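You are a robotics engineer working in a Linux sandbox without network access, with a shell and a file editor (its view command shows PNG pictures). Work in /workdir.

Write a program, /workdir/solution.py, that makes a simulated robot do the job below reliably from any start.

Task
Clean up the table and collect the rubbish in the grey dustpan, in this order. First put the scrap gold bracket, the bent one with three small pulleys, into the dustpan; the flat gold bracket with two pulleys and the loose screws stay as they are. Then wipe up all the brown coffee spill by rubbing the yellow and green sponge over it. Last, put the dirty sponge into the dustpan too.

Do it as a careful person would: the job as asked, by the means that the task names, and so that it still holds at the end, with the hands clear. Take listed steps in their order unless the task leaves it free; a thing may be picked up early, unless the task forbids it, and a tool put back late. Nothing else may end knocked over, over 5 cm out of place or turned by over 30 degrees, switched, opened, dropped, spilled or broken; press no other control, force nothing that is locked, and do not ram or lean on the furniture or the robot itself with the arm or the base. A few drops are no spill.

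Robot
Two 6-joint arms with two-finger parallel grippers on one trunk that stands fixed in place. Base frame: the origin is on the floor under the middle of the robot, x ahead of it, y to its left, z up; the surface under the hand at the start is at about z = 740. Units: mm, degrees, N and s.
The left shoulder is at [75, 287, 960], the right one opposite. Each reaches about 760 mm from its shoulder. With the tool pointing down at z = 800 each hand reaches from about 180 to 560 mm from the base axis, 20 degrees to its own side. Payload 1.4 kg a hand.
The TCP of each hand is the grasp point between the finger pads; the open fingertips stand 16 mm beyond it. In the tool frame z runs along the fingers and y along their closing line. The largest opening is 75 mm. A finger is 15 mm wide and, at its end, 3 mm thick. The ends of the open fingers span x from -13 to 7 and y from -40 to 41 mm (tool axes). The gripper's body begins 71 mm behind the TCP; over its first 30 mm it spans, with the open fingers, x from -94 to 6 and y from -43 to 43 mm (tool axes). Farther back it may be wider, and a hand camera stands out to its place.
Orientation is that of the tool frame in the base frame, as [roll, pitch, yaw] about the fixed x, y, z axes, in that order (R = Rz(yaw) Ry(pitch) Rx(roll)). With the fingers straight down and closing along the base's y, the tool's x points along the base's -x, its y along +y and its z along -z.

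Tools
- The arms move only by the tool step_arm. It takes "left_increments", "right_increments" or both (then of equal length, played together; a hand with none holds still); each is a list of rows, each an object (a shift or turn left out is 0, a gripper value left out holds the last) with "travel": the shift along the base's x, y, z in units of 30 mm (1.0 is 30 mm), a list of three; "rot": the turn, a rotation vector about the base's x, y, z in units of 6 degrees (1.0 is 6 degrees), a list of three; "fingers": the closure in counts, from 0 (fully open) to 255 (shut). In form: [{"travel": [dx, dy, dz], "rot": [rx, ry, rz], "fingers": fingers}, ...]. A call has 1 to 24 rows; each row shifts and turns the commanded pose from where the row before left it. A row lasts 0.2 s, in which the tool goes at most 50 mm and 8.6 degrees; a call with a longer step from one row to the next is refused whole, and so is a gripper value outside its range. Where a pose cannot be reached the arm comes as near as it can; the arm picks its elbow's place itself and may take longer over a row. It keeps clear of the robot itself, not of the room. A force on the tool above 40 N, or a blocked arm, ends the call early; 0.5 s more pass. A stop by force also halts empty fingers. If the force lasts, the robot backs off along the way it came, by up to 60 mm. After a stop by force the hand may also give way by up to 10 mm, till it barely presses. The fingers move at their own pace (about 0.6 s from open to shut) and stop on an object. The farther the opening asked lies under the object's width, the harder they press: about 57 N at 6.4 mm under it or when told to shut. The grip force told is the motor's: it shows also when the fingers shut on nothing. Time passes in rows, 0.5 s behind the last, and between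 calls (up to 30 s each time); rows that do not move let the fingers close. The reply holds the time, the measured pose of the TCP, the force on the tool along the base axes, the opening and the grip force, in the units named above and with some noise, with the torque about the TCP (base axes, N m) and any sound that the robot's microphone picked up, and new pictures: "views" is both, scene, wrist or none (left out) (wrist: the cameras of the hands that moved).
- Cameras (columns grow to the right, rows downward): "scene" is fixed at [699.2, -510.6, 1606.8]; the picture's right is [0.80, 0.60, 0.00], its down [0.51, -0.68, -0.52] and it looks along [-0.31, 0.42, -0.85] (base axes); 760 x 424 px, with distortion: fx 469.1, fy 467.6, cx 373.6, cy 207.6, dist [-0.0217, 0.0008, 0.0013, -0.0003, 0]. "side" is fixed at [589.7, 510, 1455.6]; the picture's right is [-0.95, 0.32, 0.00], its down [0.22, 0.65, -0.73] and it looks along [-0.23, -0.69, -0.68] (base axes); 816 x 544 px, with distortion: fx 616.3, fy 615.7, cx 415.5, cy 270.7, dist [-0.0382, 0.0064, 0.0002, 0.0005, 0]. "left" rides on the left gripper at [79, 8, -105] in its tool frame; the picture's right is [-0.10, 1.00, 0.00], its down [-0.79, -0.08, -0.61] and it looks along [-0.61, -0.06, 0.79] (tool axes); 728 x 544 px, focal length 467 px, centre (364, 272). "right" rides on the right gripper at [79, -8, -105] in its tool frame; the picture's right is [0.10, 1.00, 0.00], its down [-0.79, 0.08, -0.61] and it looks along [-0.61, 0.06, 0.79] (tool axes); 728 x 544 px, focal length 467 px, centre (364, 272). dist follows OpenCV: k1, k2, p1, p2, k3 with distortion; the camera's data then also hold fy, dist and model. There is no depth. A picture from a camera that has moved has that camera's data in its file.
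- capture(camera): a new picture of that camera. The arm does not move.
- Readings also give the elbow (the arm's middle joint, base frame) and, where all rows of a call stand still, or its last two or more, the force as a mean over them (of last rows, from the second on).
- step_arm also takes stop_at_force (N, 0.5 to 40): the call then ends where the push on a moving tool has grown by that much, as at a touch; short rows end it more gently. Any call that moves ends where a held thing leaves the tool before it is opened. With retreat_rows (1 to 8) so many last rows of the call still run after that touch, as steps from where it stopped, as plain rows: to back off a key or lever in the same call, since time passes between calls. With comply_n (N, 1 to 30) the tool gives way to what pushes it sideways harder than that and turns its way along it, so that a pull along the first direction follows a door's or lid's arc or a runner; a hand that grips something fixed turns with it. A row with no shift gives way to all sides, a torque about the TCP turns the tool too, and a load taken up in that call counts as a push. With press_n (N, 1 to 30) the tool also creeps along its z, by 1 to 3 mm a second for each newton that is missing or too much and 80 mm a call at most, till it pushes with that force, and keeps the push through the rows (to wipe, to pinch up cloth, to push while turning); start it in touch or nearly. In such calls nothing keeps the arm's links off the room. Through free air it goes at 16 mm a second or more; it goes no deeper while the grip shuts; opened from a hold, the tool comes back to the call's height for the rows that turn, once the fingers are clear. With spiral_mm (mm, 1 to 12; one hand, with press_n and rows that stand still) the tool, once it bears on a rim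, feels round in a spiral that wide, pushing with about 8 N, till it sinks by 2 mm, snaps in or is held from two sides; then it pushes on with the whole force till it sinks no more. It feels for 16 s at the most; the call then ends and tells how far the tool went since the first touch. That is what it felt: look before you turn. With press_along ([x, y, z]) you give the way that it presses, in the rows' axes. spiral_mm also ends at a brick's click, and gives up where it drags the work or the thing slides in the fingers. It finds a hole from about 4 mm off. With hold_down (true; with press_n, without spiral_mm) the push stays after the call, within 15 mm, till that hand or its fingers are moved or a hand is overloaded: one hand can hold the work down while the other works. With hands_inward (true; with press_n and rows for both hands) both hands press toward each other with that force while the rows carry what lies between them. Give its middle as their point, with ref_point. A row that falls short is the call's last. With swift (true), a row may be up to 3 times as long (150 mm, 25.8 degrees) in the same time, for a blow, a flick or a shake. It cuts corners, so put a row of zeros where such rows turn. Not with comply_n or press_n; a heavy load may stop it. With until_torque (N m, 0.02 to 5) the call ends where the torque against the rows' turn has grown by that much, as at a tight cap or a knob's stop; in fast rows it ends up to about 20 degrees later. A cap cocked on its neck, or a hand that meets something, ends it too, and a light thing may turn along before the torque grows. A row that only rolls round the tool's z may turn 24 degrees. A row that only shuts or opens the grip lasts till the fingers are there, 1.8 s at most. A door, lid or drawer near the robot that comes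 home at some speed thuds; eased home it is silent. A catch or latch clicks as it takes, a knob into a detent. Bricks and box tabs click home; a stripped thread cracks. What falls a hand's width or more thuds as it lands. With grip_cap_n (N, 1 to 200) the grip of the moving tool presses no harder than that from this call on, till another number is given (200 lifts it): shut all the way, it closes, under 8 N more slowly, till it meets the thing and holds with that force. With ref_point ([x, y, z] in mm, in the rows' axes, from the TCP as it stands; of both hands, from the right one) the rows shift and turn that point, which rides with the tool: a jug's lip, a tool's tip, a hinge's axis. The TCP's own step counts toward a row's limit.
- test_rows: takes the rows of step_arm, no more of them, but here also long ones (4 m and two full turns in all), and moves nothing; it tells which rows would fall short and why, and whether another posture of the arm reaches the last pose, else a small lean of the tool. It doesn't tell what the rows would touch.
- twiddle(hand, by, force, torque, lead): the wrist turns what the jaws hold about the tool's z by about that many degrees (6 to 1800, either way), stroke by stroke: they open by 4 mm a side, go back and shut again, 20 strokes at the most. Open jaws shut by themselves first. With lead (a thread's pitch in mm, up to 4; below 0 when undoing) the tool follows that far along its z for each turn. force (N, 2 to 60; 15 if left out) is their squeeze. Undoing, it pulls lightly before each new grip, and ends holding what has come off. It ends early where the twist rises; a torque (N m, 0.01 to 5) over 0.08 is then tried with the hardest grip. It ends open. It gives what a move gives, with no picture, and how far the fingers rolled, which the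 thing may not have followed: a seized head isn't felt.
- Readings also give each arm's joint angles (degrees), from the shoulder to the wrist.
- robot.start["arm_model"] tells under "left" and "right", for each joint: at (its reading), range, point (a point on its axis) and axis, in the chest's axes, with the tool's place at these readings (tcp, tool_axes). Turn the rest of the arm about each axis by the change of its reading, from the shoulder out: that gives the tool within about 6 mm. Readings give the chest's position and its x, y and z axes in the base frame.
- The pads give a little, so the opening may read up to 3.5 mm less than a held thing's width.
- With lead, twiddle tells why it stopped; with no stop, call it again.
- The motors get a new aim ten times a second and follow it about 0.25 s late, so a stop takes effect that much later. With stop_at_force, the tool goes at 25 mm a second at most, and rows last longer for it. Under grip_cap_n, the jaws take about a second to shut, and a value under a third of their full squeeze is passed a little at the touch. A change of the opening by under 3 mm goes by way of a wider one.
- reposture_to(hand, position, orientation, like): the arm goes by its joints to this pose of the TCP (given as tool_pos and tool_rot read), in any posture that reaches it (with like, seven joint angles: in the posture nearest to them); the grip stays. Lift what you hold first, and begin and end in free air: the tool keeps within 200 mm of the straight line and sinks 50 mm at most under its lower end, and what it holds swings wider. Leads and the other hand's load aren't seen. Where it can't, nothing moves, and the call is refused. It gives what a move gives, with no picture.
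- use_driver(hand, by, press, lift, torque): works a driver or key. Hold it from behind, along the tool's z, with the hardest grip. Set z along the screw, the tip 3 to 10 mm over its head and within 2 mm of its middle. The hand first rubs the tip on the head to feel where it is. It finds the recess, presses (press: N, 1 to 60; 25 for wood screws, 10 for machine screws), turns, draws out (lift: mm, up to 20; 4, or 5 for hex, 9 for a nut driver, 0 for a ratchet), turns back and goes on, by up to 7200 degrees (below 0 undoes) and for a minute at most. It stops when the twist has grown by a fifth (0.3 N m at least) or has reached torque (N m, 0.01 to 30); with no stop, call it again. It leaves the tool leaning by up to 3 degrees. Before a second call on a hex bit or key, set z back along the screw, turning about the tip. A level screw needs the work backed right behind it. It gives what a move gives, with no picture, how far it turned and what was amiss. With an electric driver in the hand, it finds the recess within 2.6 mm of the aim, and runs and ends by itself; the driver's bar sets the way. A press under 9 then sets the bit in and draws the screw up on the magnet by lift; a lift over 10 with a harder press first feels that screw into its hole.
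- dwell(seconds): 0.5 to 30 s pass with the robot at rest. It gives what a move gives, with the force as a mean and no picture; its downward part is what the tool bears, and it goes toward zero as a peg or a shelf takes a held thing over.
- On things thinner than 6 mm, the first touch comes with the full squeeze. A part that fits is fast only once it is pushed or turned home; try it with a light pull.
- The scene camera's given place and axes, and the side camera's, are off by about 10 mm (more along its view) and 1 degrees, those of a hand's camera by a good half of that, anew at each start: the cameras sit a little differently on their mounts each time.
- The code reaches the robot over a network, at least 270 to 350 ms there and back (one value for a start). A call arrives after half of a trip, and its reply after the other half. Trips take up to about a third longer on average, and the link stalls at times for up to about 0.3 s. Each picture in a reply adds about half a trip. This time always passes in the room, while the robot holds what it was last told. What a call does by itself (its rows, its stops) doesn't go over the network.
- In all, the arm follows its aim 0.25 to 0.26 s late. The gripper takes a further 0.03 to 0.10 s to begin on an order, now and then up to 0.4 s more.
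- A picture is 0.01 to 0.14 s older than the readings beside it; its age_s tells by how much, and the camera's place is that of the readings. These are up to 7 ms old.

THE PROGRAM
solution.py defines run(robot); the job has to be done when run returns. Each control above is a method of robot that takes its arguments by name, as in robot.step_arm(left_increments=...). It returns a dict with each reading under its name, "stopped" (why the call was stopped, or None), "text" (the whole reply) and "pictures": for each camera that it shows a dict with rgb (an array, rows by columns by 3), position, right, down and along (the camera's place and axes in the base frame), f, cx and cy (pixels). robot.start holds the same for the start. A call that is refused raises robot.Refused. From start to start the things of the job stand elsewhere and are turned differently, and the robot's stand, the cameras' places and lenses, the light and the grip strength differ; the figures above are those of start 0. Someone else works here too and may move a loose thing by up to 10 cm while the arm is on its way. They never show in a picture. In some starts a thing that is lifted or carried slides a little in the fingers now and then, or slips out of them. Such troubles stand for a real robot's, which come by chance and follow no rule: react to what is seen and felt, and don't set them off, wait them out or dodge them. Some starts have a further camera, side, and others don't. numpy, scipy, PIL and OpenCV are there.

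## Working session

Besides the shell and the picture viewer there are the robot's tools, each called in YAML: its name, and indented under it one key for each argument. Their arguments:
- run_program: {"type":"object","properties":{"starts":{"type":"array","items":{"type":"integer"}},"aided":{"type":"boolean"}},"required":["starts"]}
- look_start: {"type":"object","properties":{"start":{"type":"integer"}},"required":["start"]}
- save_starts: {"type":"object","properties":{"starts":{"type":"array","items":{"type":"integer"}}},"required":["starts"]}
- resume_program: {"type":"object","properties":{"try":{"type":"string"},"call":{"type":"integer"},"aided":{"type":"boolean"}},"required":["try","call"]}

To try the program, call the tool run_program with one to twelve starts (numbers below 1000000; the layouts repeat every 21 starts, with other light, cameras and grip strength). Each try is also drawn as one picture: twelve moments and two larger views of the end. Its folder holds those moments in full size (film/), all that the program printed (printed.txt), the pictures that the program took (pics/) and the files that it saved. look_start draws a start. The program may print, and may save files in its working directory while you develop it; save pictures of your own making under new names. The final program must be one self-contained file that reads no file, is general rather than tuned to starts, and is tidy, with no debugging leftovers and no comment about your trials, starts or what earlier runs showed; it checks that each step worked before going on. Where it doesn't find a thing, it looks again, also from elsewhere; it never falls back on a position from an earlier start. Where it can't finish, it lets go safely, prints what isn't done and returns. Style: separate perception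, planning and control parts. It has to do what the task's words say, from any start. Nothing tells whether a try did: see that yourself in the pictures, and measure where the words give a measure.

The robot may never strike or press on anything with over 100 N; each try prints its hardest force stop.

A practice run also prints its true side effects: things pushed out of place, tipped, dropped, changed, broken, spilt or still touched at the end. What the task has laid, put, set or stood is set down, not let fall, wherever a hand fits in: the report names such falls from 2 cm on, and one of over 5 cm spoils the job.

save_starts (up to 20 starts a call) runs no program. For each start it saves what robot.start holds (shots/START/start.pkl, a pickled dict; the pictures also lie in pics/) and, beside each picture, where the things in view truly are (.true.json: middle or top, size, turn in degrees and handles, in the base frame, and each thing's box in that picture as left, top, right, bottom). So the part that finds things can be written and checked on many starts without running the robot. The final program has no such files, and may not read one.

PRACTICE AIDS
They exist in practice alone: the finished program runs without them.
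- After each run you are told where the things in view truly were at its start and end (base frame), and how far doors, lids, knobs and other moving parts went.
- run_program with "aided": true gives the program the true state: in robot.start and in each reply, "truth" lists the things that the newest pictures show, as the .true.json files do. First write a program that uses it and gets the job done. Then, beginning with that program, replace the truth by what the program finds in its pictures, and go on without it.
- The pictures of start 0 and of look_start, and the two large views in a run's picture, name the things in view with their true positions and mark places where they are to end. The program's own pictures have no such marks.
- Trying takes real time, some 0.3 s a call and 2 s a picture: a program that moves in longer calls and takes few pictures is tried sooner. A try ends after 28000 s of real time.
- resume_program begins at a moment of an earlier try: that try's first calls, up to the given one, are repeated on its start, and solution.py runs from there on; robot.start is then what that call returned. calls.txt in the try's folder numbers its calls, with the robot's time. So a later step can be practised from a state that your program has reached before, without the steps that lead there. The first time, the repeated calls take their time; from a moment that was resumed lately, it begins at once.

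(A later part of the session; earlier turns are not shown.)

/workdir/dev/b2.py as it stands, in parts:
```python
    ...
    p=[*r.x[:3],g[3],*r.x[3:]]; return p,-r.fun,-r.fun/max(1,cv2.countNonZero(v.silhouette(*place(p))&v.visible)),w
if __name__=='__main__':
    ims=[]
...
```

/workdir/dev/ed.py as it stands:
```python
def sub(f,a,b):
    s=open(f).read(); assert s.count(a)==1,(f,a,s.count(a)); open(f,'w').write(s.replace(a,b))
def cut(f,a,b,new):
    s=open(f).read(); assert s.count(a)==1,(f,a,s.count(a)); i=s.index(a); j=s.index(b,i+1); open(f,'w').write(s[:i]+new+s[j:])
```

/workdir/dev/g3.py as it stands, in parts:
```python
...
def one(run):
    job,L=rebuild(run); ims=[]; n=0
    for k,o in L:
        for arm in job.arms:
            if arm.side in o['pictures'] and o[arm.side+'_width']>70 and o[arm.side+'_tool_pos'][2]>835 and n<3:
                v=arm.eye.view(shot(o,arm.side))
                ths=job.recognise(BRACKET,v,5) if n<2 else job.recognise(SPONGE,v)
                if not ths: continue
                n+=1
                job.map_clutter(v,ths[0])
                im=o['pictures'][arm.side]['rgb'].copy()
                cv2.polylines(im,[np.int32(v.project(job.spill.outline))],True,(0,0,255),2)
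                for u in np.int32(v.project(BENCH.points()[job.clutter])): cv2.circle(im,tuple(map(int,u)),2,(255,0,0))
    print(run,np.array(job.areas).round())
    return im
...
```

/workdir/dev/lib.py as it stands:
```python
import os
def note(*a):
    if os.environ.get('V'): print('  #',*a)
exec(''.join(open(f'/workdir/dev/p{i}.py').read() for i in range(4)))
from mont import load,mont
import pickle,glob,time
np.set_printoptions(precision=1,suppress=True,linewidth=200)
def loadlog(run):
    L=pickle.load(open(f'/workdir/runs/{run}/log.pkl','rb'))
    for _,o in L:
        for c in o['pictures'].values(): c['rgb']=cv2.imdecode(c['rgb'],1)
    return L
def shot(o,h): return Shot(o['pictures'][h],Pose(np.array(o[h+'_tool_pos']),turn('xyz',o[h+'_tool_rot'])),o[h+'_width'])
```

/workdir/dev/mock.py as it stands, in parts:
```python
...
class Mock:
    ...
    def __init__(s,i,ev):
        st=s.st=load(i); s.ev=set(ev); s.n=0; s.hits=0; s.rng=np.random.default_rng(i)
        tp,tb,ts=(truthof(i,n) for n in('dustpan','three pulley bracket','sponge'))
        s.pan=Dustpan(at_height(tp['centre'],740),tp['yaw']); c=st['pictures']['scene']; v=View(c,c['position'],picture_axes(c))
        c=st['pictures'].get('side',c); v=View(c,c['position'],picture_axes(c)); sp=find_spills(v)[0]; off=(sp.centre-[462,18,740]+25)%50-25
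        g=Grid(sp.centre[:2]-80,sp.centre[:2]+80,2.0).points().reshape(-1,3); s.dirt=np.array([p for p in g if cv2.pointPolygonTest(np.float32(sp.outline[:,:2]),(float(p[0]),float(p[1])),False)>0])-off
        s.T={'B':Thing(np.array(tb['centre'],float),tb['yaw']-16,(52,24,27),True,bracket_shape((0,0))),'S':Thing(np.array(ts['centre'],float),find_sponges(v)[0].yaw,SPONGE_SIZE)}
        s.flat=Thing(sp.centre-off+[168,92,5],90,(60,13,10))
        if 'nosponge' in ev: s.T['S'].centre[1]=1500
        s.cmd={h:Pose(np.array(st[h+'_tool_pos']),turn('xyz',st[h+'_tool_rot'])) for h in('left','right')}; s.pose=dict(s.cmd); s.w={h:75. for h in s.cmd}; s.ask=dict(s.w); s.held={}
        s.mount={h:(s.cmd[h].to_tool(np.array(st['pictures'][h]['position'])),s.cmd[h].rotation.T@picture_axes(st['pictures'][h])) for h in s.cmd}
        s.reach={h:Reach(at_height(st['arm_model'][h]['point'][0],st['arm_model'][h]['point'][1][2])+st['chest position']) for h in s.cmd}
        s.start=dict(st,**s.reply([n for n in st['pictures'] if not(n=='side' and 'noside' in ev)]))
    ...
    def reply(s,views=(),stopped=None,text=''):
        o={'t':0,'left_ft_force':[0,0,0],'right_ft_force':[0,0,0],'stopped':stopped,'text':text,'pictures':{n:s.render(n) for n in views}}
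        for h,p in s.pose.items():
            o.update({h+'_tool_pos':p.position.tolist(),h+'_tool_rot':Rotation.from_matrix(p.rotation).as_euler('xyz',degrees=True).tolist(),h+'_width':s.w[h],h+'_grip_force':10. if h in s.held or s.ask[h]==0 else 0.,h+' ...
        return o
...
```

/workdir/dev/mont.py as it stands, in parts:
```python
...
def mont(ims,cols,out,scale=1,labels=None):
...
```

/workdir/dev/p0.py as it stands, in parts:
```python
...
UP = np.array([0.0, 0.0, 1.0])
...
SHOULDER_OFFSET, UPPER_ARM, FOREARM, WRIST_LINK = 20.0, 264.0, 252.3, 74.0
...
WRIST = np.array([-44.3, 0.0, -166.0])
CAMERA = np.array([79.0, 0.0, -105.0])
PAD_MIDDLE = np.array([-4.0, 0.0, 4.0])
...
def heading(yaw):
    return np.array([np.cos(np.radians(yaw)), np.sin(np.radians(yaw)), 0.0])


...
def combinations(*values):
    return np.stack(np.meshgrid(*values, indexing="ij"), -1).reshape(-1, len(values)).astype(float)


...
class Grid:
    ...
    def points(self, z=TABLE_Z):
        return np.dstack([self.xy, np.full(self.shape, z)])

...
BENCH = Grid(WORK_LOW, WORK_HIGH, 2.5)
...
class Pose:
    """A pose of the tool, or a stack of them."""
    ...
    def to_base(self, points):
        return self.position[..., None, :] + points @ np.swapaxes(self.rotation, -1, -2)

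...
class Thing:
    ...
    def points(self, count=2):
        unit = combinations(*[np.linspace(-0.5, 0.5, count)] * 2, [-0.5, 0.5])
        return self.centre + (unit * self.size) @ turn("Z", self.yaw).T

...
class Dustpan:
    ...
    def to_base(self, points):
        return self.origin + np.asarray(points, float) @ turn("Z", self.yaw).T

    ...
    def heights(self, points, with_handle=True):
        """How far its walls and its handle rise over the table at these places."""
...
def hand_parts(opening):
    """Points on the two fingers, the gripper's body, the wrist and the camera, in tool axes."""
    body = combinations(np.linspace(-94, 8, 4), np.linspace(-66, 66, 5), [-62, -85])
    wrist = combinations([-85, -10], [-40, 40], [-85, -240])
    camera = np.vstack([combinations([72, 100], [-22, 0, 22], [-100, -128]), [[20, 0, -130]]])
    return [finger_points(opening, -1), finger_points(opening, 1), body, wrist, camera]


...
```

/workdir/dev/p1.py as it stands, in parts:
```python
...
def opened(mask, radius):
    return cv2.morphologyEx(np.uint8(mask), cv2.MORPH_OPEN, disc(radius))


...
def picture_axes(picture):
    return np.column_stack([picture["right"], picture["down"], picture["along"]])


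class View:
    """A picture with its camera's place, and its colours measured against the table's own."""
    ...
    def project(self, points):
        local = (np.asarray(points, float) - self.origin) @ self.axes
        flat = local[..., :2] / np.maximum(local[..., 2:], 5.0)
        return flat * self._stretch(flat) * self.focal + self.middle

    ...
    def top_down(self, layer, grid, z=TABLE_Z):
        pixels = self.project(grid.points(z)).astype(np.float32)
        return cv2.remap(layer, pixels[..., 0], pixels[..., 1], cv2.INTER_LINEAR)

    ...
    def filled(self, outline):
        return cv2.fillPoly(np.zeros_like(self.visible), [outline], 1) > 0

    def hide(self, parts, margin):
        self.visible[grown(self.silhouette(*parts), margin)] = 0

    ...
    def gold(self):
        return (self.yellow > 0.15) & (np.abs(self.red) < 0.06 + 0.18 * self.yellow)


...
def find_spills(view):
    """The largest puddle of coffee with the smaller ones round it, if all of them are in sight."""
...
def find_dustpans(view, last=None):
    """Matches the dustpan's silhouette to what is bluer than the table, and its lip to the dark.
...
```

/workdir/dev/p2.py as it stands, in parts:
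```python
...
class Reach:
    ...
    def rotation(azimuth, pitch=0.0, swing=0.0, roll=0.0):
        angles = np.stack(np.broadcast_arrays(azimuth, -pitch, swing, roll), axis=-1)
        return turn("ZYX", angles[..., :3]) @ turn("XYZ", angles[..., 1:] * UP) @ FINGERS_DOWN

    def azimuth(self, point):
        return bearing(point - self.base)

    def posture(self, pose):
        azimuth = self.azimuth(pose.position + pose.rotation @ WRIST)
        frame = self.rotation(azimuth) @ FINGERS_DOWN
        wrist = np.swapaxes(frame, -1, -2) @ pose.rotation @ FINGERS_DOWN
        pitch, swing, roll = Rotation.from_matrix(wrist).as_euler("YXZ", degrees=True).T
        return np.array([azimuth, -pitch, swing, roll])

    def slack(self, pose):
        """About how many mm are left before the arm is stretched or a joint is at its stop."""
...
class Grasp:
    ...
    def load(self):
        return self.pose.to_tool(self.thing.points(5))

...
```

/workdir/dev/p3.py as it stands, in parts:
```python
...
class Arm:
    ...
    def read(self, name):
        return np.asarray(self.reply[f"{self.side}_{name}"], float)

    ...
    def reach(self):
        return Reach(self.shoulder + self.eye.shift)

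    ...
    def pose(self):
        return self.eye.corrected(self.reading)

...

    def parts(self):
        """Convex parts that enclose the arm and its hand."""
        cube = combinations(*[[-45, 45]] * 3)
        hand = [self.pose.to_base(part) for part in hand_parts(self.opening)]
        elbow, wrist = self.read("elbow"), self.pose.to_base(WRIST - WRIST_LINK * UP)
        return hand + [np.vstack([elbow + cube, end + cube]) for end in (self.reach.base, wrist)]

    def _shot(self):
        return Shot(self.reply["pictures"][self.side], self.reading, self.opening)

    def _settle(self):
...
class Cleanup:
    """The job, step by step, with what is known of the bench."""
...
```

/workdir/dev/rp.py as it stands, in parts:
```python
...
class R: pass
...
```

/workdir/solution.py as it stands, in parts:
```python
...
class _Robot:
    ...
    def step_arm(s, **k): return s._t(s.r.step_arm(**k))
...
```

View /workdir/dev/pics/a.png

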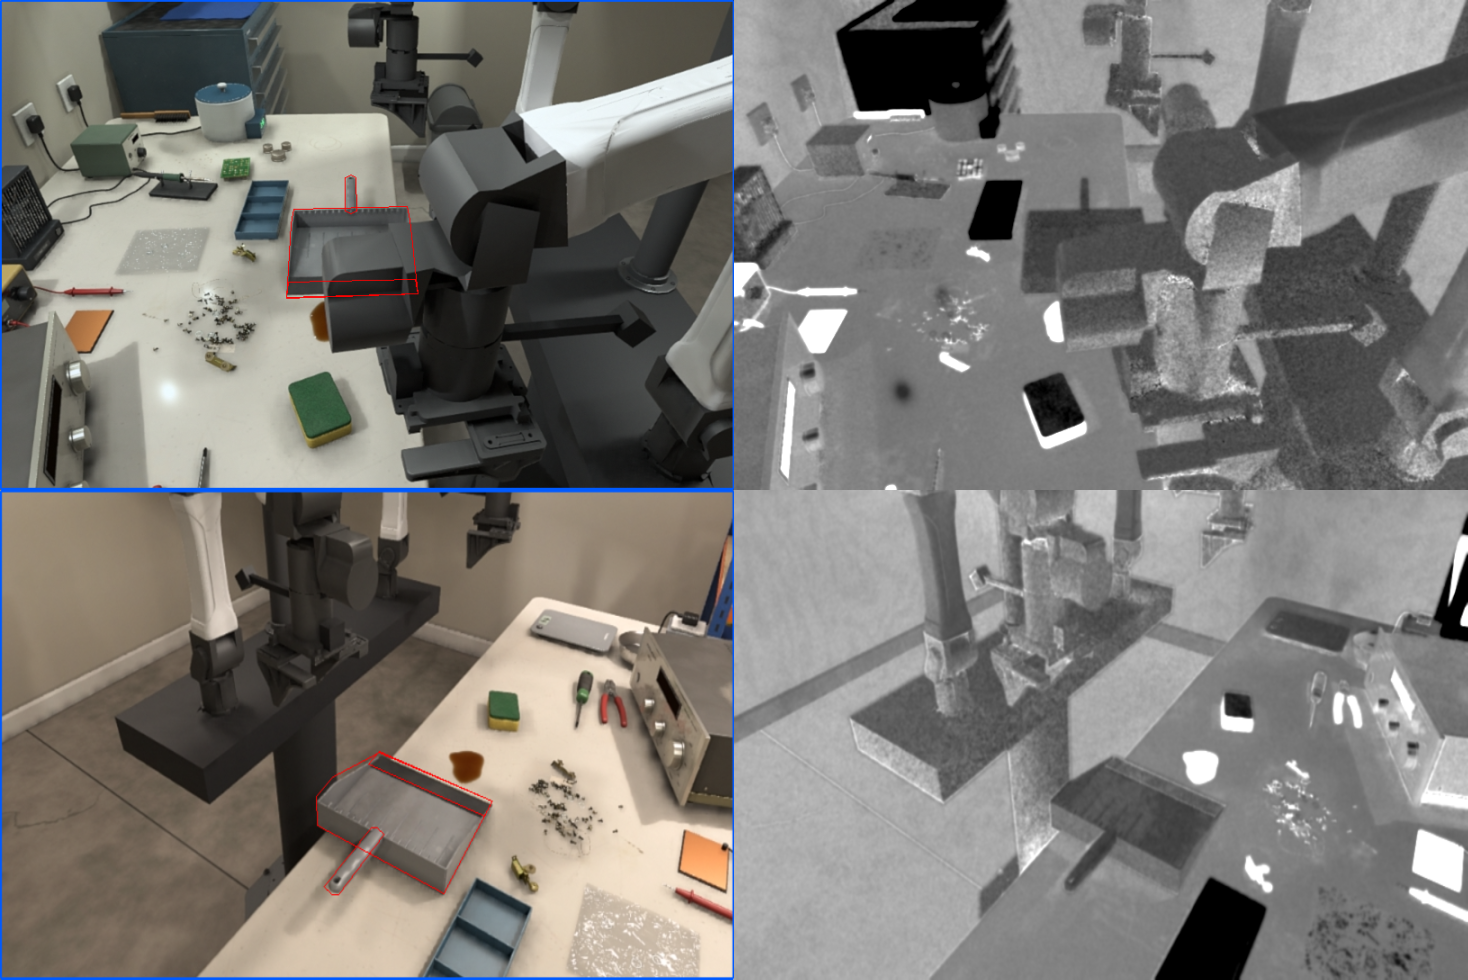

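```bash
cd /workdir/dev; python - <<'E'
from ed import *
cut('p3.py','    def parts(self):','    def _shot(self):','''    def parts(self):
        """Convex parts that enclose the arm and its hand."""
        frame = self.reach.rotation(*self.reach.posture(self.pose)[:2])
        wrist = self.pose.to_base(WRIST) + WRIST_MOTORS @ frame.T
        links = ([self.reach.base, self.read("elbow")], [self.read("elbow"), wrist[0]], wrist)
        cube = combinations(*[[-45, 45]] * 3) @ frame.T
        return ([self.pose.to_base(part) for part in hand_parts(self.opening)]
                + [np.vstack([joint + cube for joint in link]) for link in links])

''')
sub('p0.py','CAMERA = np','''WRIST_MOTORS = np.array([[0.0, 0.0, -WRIST_LINK], [0.0, 0.0, 0.0], [-70.0, 0.0, 0.0]])
CAMERA = np''')
E
cat > g5.py <<'E'
from rp import *
ims=[];P={'side':[],'scene':[]}
for s in range(40):
    r=R(); r.start=pickle.load(open(f'/workdir/shots/{s}/start.pkl','rb'))
    for n in P:
        if n in r.start['pictures']: P[n].append(r.start['pictures'][n]['position'])
    if s in (10,3):
        job=Cleanup(r)
        for name in ('side','scene'):
            p=r.start['pictures'][name]; v=View(p,p['position'],picture_axes(p)); im=np.array(p['rgb'],np.uint8)
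            for q in [q for a in job.arms for q in a.parts()]: cv2.polylines(im,[cv2.convexHull(np.int32(v.project(q)))],True,(255,0,0))
            ims.append(cv2.resize(im,(816,544)))
for n in P: print(n,len(P[n]),np.min(P[n],0),np.max(P[n],0))
print(np.array(P['side'])[:21].round().T)
mont(ims,2,'pics/a.png',0.9,['']*9)
E
python g5.py
```

```text
side 40 [   22.6 -1027.4  1344.1] [1035.   964.2 2089.2]
scene 40 [  398.3 -1076.4  1343.3] [1114.8  654.3 1812.6]
[[  590.   477.   875.   978.   518.    79.   707.   852.   451.   548.   521.   724.   522.  1032.   867.   942.   823.   810.   812.   518.   361.]
 [  510.  -923.  -628.  -338.   626.  -816.  -650.   964.  -708. -1027.   596.   615.  -916.   226.  -421.  -680.  -726.  -676.  -563.   777.  -696.]
 [ 1456.  1430.  1442.  1516.  1858.  1383.  1539.  2089.  1508.  1790.  1870.  1409.  1440.  1483.  1585.  1862.  1385.  1378.  1562.  1711.  1522.]]
```

View /workdir/dev/pics/a.png

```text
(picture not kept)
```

```bash
cd /workdir/dev; diff <(cat bak/v025/p?.py) <(cat p?.py) | grep '^>' | cut -c1-130; cat > g6.py <<'E'
from rp import *
ims=[]
M=combinations([-148,-85],[-35,35],[-95,-170])
for s,name in ((10,'side'),(3,'side'),(1,'side'),(8,'side'),(0,'side'),(20,'side')):
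    r=R(); r.start=pickle.load(open(f'/workdir/shots/{s}/start.pkl','rb')); job=Cleanup(r)
    p=r.start['pictures'][name]; v=View(p,p['position'],picture_axes(p)); im=np.uint8(255*(np.array(p['rgb'])/255)**0.6)
    for a in job.arms: cv2.polylines(im,[cv2.convexHull(np.int32(v.project(a.pose.to_base(M))))],True,(255,0,0))
    ims.append(cv2.resize(im,(816,544)))
mont(ims,3,'pics/a.png',0.62,['']*9)
E
python g6.py
```

```text
> WRIST_MOTORS = np.array([[0.0, 0.0, -WRIST_LINK], [0.0, 0.0, 0.0], [-70.0, 0.0, 0.0]])
> PINCH_FORCE, GRIP_FORCE = 6.0, 25.0
> def widened(corners, margin):
>     """The corners of a convex part that has grown sideways by a margin."""
>     rim = np.array([margin * heading(yaw) for yaw in range(0, 360, 45)])
>     return np.vstack(corners + rim[:, None]) if margin else corners
> 
> 
>     @classmethod
>     def around(cls, points):
>         outline = flat_hull(points)
>         moments = cv2.moments(np.float32(outline[:, :2]))
>         middle = np.array([moments["m10"], moments["m01"]]) / moments["m00"]
>         return cls(at_height(middle, TABLE_Z), outline, BENCH.points()[BENCH.filled(outline)])
> 
>         return [widened(self.to_base(part), margin) for part in (body, handle, lip)]
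>     outlines, whole = zip(*patches)
>     return [Spill.around(np.vstack(outlines))] if all(whole) else []
> def complete_spill(view, spill):
>     """A known spill as this view shows it, if it shows more of it."""
>     seen = [other for other in find_spills(view) if apart(other.centre, spill.centre) < 30]
>     return max([spill, *seen], key=lambda option: flat_area(option.outline))
> 
> 
>     coloured = (np.abs(view.warm) > 0.16) & (view.light < 1.0)
>     odd = (view.light < 0.7 * around) | (view.light < 0.3) | coloured | find_threads(view)
>         frame = self.reach.rotation(*self.reach.posture(self.pose)[:2])
>         wrist = self.pose.to_base(WRIST) + WRIST_MOTORS @ frame.T
>         links = ([self.reach.base, self.read("elbow")], [self.read("elbow"), wrist[0]], wrist)
>         cube = combinations(*[[-45, 45]] * 3) @ frame.T
>         return ([self.pose.to_base(part) for part in hand_parts(self.opening)]
>                 + [np.vstack([joint + cube for joint in link]) for link in links])
>         """Closes the fingers gently from that opening, with their lower tip on the bench."""
>         self._send(rows, grip_cap_n=PINCH_FORCE)
>     def travel(self, goal, terrain, opening=FULL_OPENING):
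>             body, opening = np.vstack([hand_points(self.opening), self.grasp.load()]), None
>         else:
>             body = hand_points(max(self.opening, opening))
>             arm.travel(pose, self.terrain())
>     def send(self, arm, pose, opening=FULL_OPENING):
>         self.send(arm, plan_look(arm.reach, arm.eye.mount, place, distance, aside, rolls))
>         parts = [*self.pan.parts(margin=15), widened(self.spill.outline, 20),
>             self.spill = complete_spill(arm.eye.view(shots[-1]), self.spill)
>             stained = BENCH.filled(flat_hull(self.spill.dirt))
>             self.clutter &= ~grown(stained, 6 * self.wiping_passes)
```

View /workdir/dev/pics/a.png

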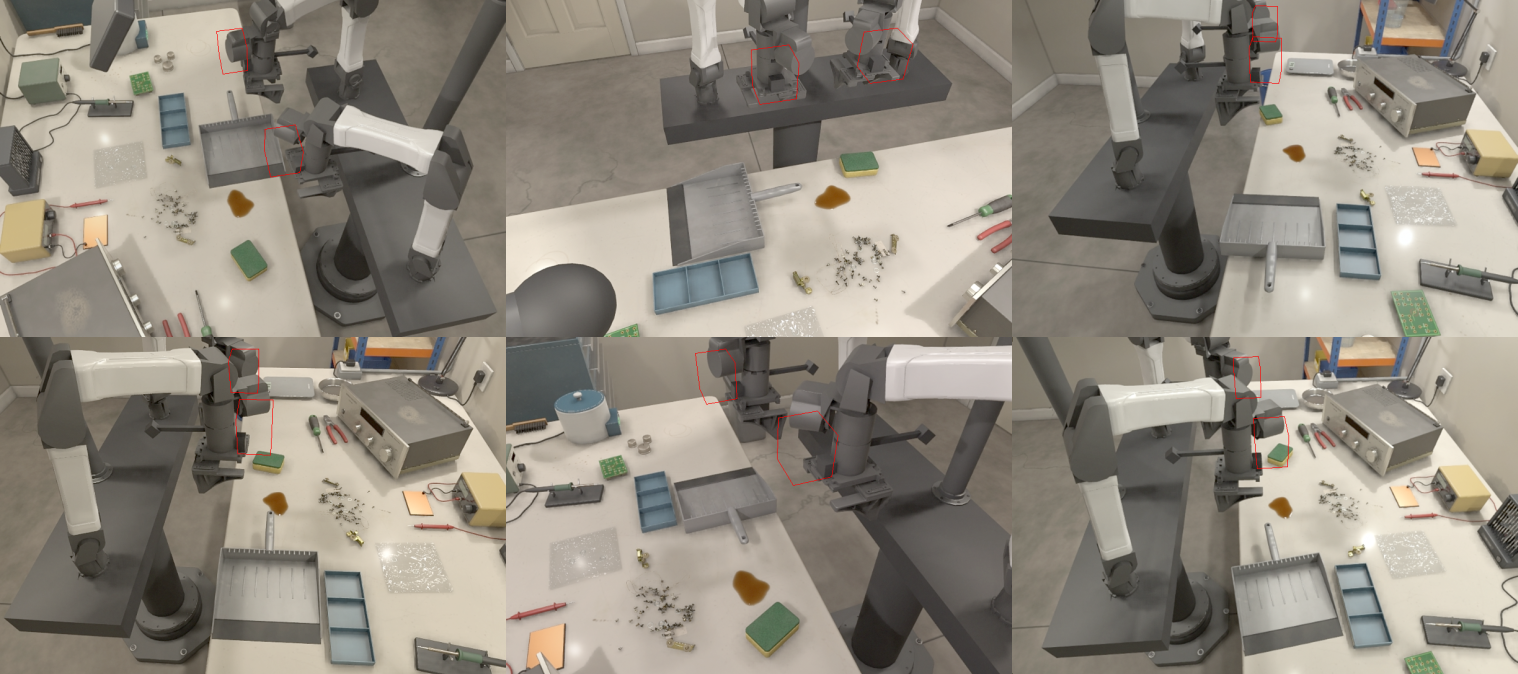

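```bash
cd /workdir/dev; cat > g7.py <<'E'
from rp import *
import json
def put(arm,pose):
    az,pitch,_,_=arm.reach.posture(pose); w=pose.position+pose.rotation@WRIST+WRIST_LINK*UP
    b=arm.reach.base+SHOULDER_OFFSET*heading(az); d=w-b; s=np.linalg.norm(d)
    a=np.arctan2(d[2],np.hypot(*d[:2]))+np.arccos((s*s+UPPER_ARM**2-FOREARM**2)/(2*s*UPPER_ARM))
    e=b+UPPER_ARM*(np.cos(a)*heading(az)+np.sin(a)*UP)
    arm.reply=dict(arm.reply); arm.reply[arm.side+'_tool_pos']=pose.position; arm.reply[arm.side+'_elbow']=e
    arm.reply[arm.side+'_tool_rot']=Rotation.from_matrix(pose.rotation).as_euler('xyz',degrees=True)
if __name__=='__main__':
  C=[(230,.1,20),(200,.1,-70),(180,.1,-80),(160,.2,-80),(180,.3,-80),(150,.5,-80),(130,.6,-80),(120,.7,-60)]
  res={c:[] for c in C}
  for s in range(21):
    r=R(); r.start=pickle.load(open(f'/workdir/shots/{s}/start.pkl','rb')); job=Cleanup(r)
    vs={n:View(p,p['position'],picture_axes(p)) for n,p in r.start['pictures'].items() if n in('side','scene')}
    pan=max((p for v in vs.values() for p in find_dustpans(v)),key=lambda p:p.certainty); sp=next(p for v in vs.values() for p in find_spills(v))
    for c in C:
        for a in job.arms:
            pos=a.reach.base+[c[0],c[1]*a.reach.base[1],c[2]]; P=Pose(pos,a.reach.rotation(a.reach.azimuth(pos))); put(a,P)
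        row=[]
        for n in('side','scene'):
            v=vs[n]; v.visible[:]=1; v.hide([q for a in job.arms for q in a.parts()],2); td=v.top_down(v.visible,BENCH)
            row+=[td[pan.heights(BENCH.points())>0].mean(),td[BENCH.filled(sp.outline)].mean()]
        res[c].append(row+[a.reach.slack(P)])
  np.set_printoptions(precision=2)
  for c in C: A=np.array(res[c]); print(c,'mean',A.mean(0),'min',A.min(0)[:4],'n<.8',(A<.8).sum(0)[:4])
E
python g7.py
```

```text
(230, 0.1, 20) mean [ 1.    0.89  1.    1.   35.1 ] min [0.96 0.   1.   1.  ] n<.8 [0 3 0 0]
(200, 0.1, -70) mean [ 0.99  0.93  1.    1.   97.94] min [0.85 0.   1.   1.  ] n<.8 [0 2 0 0]
(180, 0.1, -80) mean [ 0.99  0.95  1.    1.   86.78] min [0.89 0.   1.   1.  ] n<.8 [0 1 0 0]
(160, 0.2, -80) mean [ 0.98  0.95  1.    1.   75.18] min [0.83 0.   1.   1.  ] n<.8 [0 1 0 0]
(180, 0.3, -80) mean [  0.96   0.95   1.     1.   105.4 ] min [0.65 0.   1.   1.  ] n<.8 [2 1 0 0]
(150, 0.5, -80) mean [ 0.96  0.95  1.    1.   72.  ] min [0.2 0.  1.  1. ] n<.8 [1 1 0 0]
(130, 0.6, -80) mean [ 0.95  0.95  1.    1.   44.51] min [0.05 0.   1.   1.  ] n<.8 [1 1 0 0]
(120, 0.7, -60) mean [ 0.95  0.95  1.    1.   26.23] min [0.01 0.   1.   1.  ] n<.8 [1 1 0 0]
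```

```bash
cd /workdir/dev; cat > g8.py <<'E'
from rp import *
L=loadlog('029_start67'); S=[(k,o) for k,o in L if 'right' in o['pictures'] and 24<k<66]; print([k for k,o in S])
ims=[]
for (k,o),(cx,cy) in zip(S,[(345,190),(400,180),(400,260),(370,250),(385,260),(364,170)]):
    im=o['pictures']['right']['rgb']; r=130 if k>55 else 100; ims.append(cv2.resize(im[cy-r*3//4:cy+r*3//4,cx-r:cx+r],(600,450),interpolation=cv2.INTER_CUBIC))
mont(ims,3,'pics/a.png',0.85,[str(k) for k,o in S])
E
python g8.py
```

```text
[26, 31, 40, 44, 46, 62]
```

View /workdir/dev/pics/a.png

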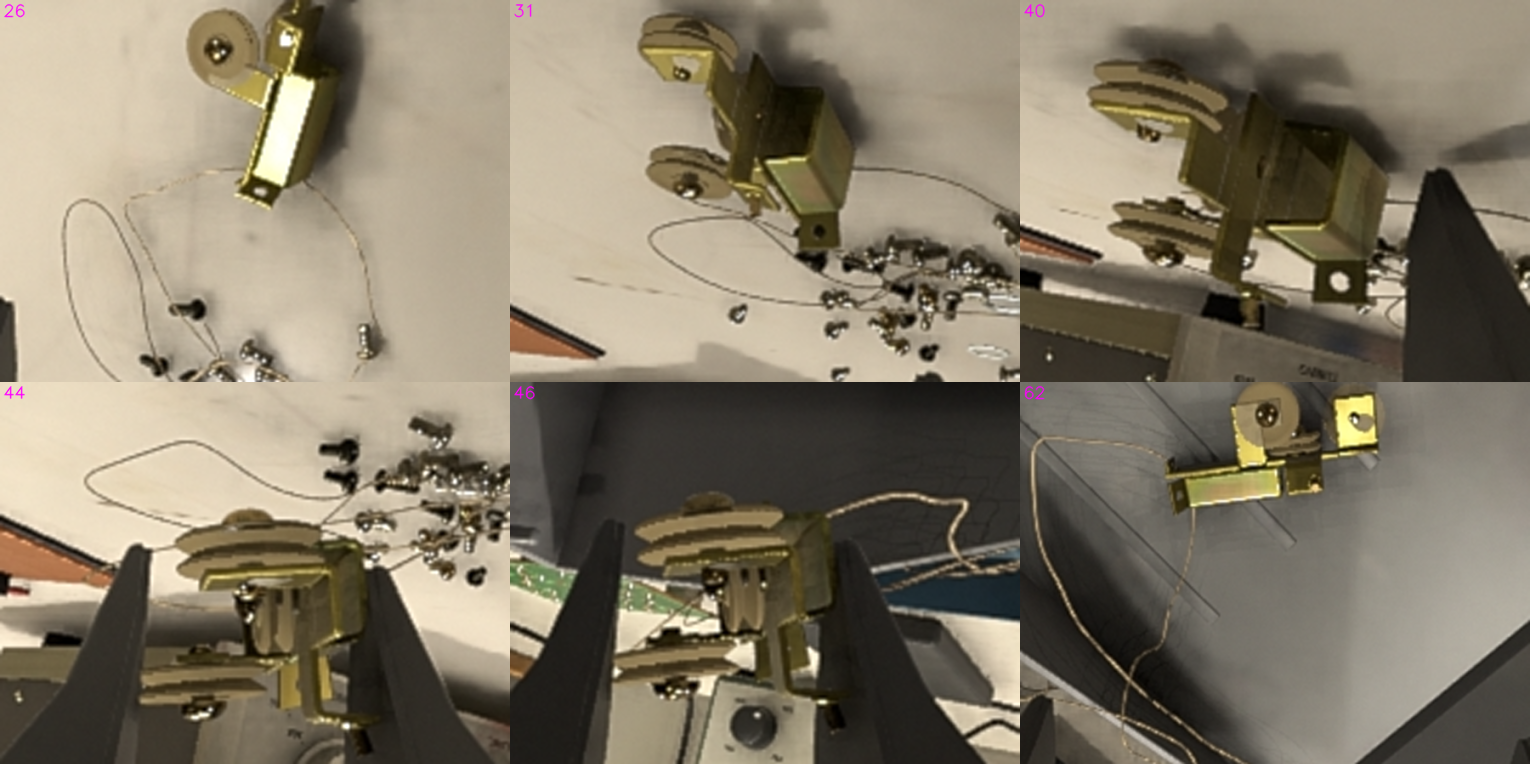

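```bash
cd /workdir/dev; cat > v.py <<'E'
import numpy as np
def tr(r): print(r['right_tool_pos'],r['right_width'],r['stopped'] or '',*[(t['name'][:2],[int(x) for x in t['centre']],t.get('top_z')) for t in r.get('truth',[]) if t['name'] in('snapped dial cord','three pulley bracket')])
def run(robot):
    def go(rows,**k): tr(robot.step_arm(right_increments=rows,views="both",**k))
    #BODY
E
sed 's/#BODY/for i in range(8): go([{"travel":[0,0,0.25*(i>0)]}]*2)/' v.py > ../solution.py
```

```text
(no output)
```

resume_program:
  try: "029_start67"
  call: 42
  aided: true

```text
start 67: the program ran to its end; ended at 93 s after 8 calls; force stops 0; side effects: pulley bracket corner is still touched; pulley bracket corner pulley3 is still touched; dust sponge was laid on the spill, not wiped over it; picture: runs/030_start67/film.png
truly, at the start (base frame, mm): three pulley bracket middle [671.0, -167.0, 753.0], turned 95.0 degrees; dustpan middle [425.0, -386.0, 772.0], turned 91.0 degrees; sponge middle [406.0, 97.0, 756.0]; dial cord pulley middle [620.0, 72.0, 749.0], turned to -0.0 degrees (shut 0.0, open 360.0); two pulley bracket middle [630.0, 60.0, 746.0], turned -90.0 degrees; dial pointer carriage middle [638.0, 29.0, 747.0], turned -86.0 degrees; snapped dial cord middle [647.0, -96.0, 751.0]; dial cord pulley middle [649.0, 51.0, 749.0], turned to -0.0 degrees (shut 0.0, open 360.0)
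truly, at the end (base frame, mm): three pulley bracket middle [662.0, -169.0, 834.0], turned 67.0 degrees; dustpan middle [425.0, -386.0, 772.0], turned 91.0 degrees; sponge middle [406.0, 97.0, 756.0]; dial cord pulley middle [668.0, -174.0, 840.0], turned to 71.5 degrees (shut 0.0, open 360.0); dial cord pulley middle [660.0, -174.0, 829.0], turned to -0.2 degrees (shut 0.0, open 360.0); dial cord pulley middle [654.0, -189.0, 828.0], turned to -2.3 degrees (shut 0.0, open 360.0); 6 mm pan head screw middle [667.0, -114.0, 742.0], turned 53.0 degrees; snapped dial cord middle [663.0, -101.0, 751.0]; 8 mm pan head screw middle [692.0, -104.0, 742.0], turned -72.0 degrees; 6 mm pan head screw middle [672.0, -98.0, 742.0], turned 72.0 degrees; 6 mm pan head screw middle [668.0, -93.0, 742.0], turned 88.0 degrees; snapped dial cord middle [715.0, -99.0, 750.0]; 5 mm pan head screw middle [660.0, -89.0, 742.0], turned 15.0 degrees; 6 mm pan head screw middle [681.0, -90.0, 742.0], turned 58.0 degrees; 5 mm pan head screw middle [664.0, -84.0, 742.0], turned 73.0 degrees; 5 mm pan head screw middle [636.0, -87.0, 742.0], turned -81.0 degrees
truly, parts that move: dial cord pulley turns from 0 (shut) to 360 (open) degrees: -0 at the start, -0 to -0 on the way, -0 at the end; dial cord pulley turns from 0 (shut) to 360 (open) degrees: -0 at the start, -0 to -0 on the way, -0 at the end; dial cord pulley turns from 0 (shut) to 360 (open) degrees: -0 at the start, -0 to -0 on the way, -0 at the end; dial cord pulley turns from 0 (shut) to 360 (open) degrees: 0 at the start, 0 to 0 on the way, 0 at the end; receiver volume knob turns from 0 (shut) to 270 (open) degrees: 0 at the start, 0 to 0 on the way, 0 at the end; receiver band knob turns from 0 (shut) to 120 (open) degrees: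 0 at the start, 0 to 0 on the way, 0 at the end; receiver tuning knob turns from 0 (shut) to 270 (open) degrees: 0 at the start, 0 to 0 on the way, 0 at the end; parts scale tare button slides from 0 (shut) to 2 (open) mm: -0 at the start, -0 to -0 on the way, -0 at the end
[667.8, -173.4, 760.1] 26.6  ('th', [671, -169, 755], None) ('sn', [659, -101, 752], 760.0) ('sn', [707, -94, 750], 757.0)
[667.4, -173.3, 761.5] 26.6  ('th', [670, -169, 755], None) ('sn', [659, -101, 753], 760.0) ('sn', [707, -94, 750], 757.0)
[660.9, -173.9, 769.3] 26.2  ('th', [663, -170, 764], None) ('sn', [659, -99, 751], 763.0) ('sn', [709, -97, 750], 755.0)
[657.8, -174.0, 780.8] 26.2  ('th', [660, -170, 775], None) ('sn', [660, -100, 753], 770.0) ('sn', [709, -101, 752], 757.0)
[658.7, -173.2, 796.1] 26.2  ('th', [661, -169, 791], None) ('sn', [661, -101, 759], 783.0) ('sn', [710, -102, 756], 763.0)
[660.0, -173.4, 812.4] 26.2  ('th', [662, -169, 807], None) ('sn', [664, -103, 767], 797.0) ('sn', [711, -102, 760], 768.0)
[659.7, -173.6, 826.1] 26.2  ('th', [662, -169, 821], None) ('sn', [663, -103, 774], 808.0) ('sn', [710, -104, 761], 769.0)
[660.6, -173.8, 840.1] 26.2  ('th', [662, -169, 834], None) ('sn', [663, -101, 751], 763.0) ('sn', [715, -99, 751], 757.0)
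```

```bash
cd /workdir/dev; cat > g8.py <<'E'
from rp import *
ims=[];T=[]
for run,lo,hi in (('029_start73',30,56),('029_start69',30,45),('029_start72',30,45),('029_start71',30,45)):
    L=loadlog(run); S=[(k,o) for k,o in L if 'right' in o['pictures'] and lo<=k<hi][:2]
    for k,o in S:
        p=o['pictures']['right']; im=p['rgb']; v=View(p,p['position'],picture_axes(p))
        g=opened(v.gold(),2); g[:, :250]=0; g[:,500:]=0; g[340:]=0; ys,xs=np.nonzero(g); cx,cy=int(np.median(xs)),max(int(np.median(ys)),90)
        r=110; ims.append(np.uint8(255*(cv2.resize(im[cy-r*3//4:cy+r*3//4,cx-r:cx+r],(480,360),interpolation=cv2.INTER_CUBIC)/255)**.7)); T.append(run[-2:]+' '+str(k))
mont(ims,4,'pics/a.png',0.85,T)
E
python g8.py
```

```text
(no output)
```

View /workdir/dev/pics/a.png

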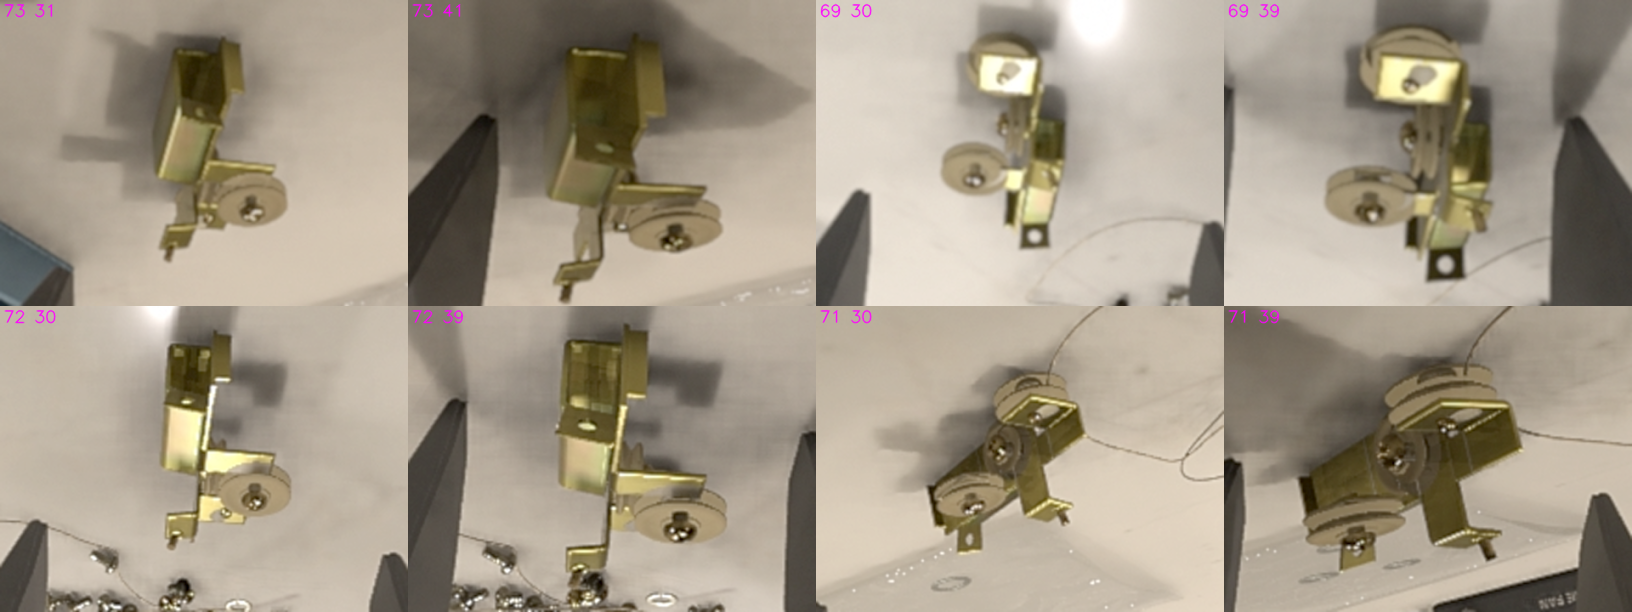

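```bash
cd /workdir/dev; python - <<'E'
s=open('v.py').read().replace('#BODY','''go([{"travel":[0,0,0.5]}]*3)
    for i in range(3): go([{"travel":[0,0,0.7]},{"travel":[0,0,-0.7]}]*4,swift=True)
    for i in range(3): go([{"travel":[0,0,0.25]}]*2)''')
open('../solution.py','w').write(s)
E
```

```text
(no output)
```

resume_program:
  try: "029_start67"
  call: 42
  aided: true

```text
start 67: the program ran to its end; ended at 95 s after 7 calls; force stops 0; side effects: pulley bracket corner is still touched; pulley bracket corner pulley3 is still touched; dust sponge was laid on the spill, not wiped over it; picture: runs/031_start67/film.png
truly, at the start (base frame, mm): three pulley bracket middle [671.0, -167.0, 753.0], turned 95.0 degrees; dustpan middle [425.0, -386.0, 772.0], turned 91.0 degrees; sponge middle [406.0, 97.0, 756.0]; dial cord pulley middle [620.0, 72.0, 749.0], turned to -0.0 degrees (shut 0.0, open 360.0); two pulley bracket middle [630.0, 60.0, 746.0], turned -90.0 degrees; dial pointer carriage middle [638.0, 29.0, 747.0], turned -86.0 degrees; snapped dial cord middle [647.0, -96.0, 751.0]; dial cord pulley middle [649.0, 51.0, 749.0], turned to -0.0 degrees (shut 0.0, open 360.0)
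truly, at the end (base frame, mm): three pulley bracket middle [662.0, -168.0, 821.0], turned 67.0 degrees; dustpan middle [425.0, -386.0, 772.0], turned 91.0 degrees; sponge middle [406.0, 97.0, 756.0]; dial cord pulley middle [668.0, -173.0, 826.0], turned to 71.5 degrees (shut 0.0, open 360.0); dial cord pulley middle [660.0, -174.0, 815.0], turned to -0.2 degrees (shut 0.0, open 360.0); dial cord pulley middle [654.0, -189.0, 814.0], turned to -2.3 degrees (shut 0.0, open 360.0); snapped dial cord middle [664.0, -104.0, 774.0]; 6 mm pan head screw middle [667.0, -114.0, 742.0], turned 53.0 degrees; snapped dial cord middle [712.0, -106.0, 761.0]; 8 mm pan head screw middle [692.0, -104.0, 742.0], turned -72.0 degrees; 6 mm pan head screw middle [672.0, -98.0, 742.0], turned 72.0 degrees; 6 mm pan head screw middle [668.0, -93.0, 742.0], turned 88.0 degrees; 5 mm pan head screw middle [660.0, -89.0, 742.0], turned 15.0 degrees; 6 mm pan head screw middle [681.0, -90.0, 742.0], turned 58.0 degrees; 5 mm pan head screw middle [664.0, -84.0, 742.0], turned 73.0 degrees; dial cord spring middle [679.0, -85.0, 743.0], turned -16.0 degrees
truly, parts that move: dial cord pulley turns from 0 (shut) to 360 (open) degrees: -0 at the start, -0 to -0 on the way, -0 at the end; dial cord pulley turns from 0 (shut) to 360 (open) degrees: -0 at the start, -0 to -0 on the way, -0 at the end; dial cord pulley turns from 0 (shut) to 360 (open) degrees: 71.5 at the start, 71.5 to 71.5 on the way, 71.5 at the end; dial cord pulley turns from 0 (shut) to 360 (open) degrees: -0.2 at the start, -0.2 to -0.2 on the way, -0.2 at the end; dial cord pulley turns from 0 (shut) to 360 (open) degrees: -2.3 at the start, -2.3 to -2.3 on the way, -2.3 at the end; dial cord pulley turns from 0 (shut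) to 360 (open) degrees: 71.4 at the start, 71.4 to 71.4 on the way, 71.4 at the end; dial cord pulley turns from 0 (shut) to 360 (open) degrees: -0.2 at the start, -0.2 to -0.2 on the way, -0.2 at the end; dial cord pulley turns from 0 (shut) to 360 (open) degrees: -2.3 at the start, -2.3 to -2.3 on the way, -2.3 at the end
[658.3, -174.2, 778.8] 26.0  ('th', [660, -170, 773], None) ('sn', [658, -100, 753], 767.0) ('sn', [708, -101, 750], 755.0)
[664.0, -174.4, 801.5] 26.3  ('th', [666, -169, 798], None) ('sn', [666, -102, 763], 790.0) ('sn', [714, -98, 758], 767.0)
[664.6, -174.0, 803.3] 26.3  ('th', [667, -169, 799], None) ('sn', [667, -103, 763], 791.0) ('sn', [715, -100, 759], 769.0)
[663.8, -173.3, 801.2] 26.3  ('th', [666, -169, 797], None) ('sn', [667, -102, 762], 789.0) ('sn', [716, -100, 759], 769.0)
[659.0, -173.5, 800.4] 26.3  ('th', [661, -169, 795], None) ('sn', [665, -101, 761], 787.0) ('sn', [714, -101, 759], 769.0)
[658.4, -173.5, 809.3] 26.3  ('th', [660, -169, 804], None) ('sn', [664, -102, 764], 795.0) ('sn', [713, -102, 760], 770.0)
[660.2, -173.2, 826.2] 26.2  ('th', [662, -168, 821], None) ('sn', [664, -104, 774], 810.0) ('sn', [712, -106, 761], 770.0)
```

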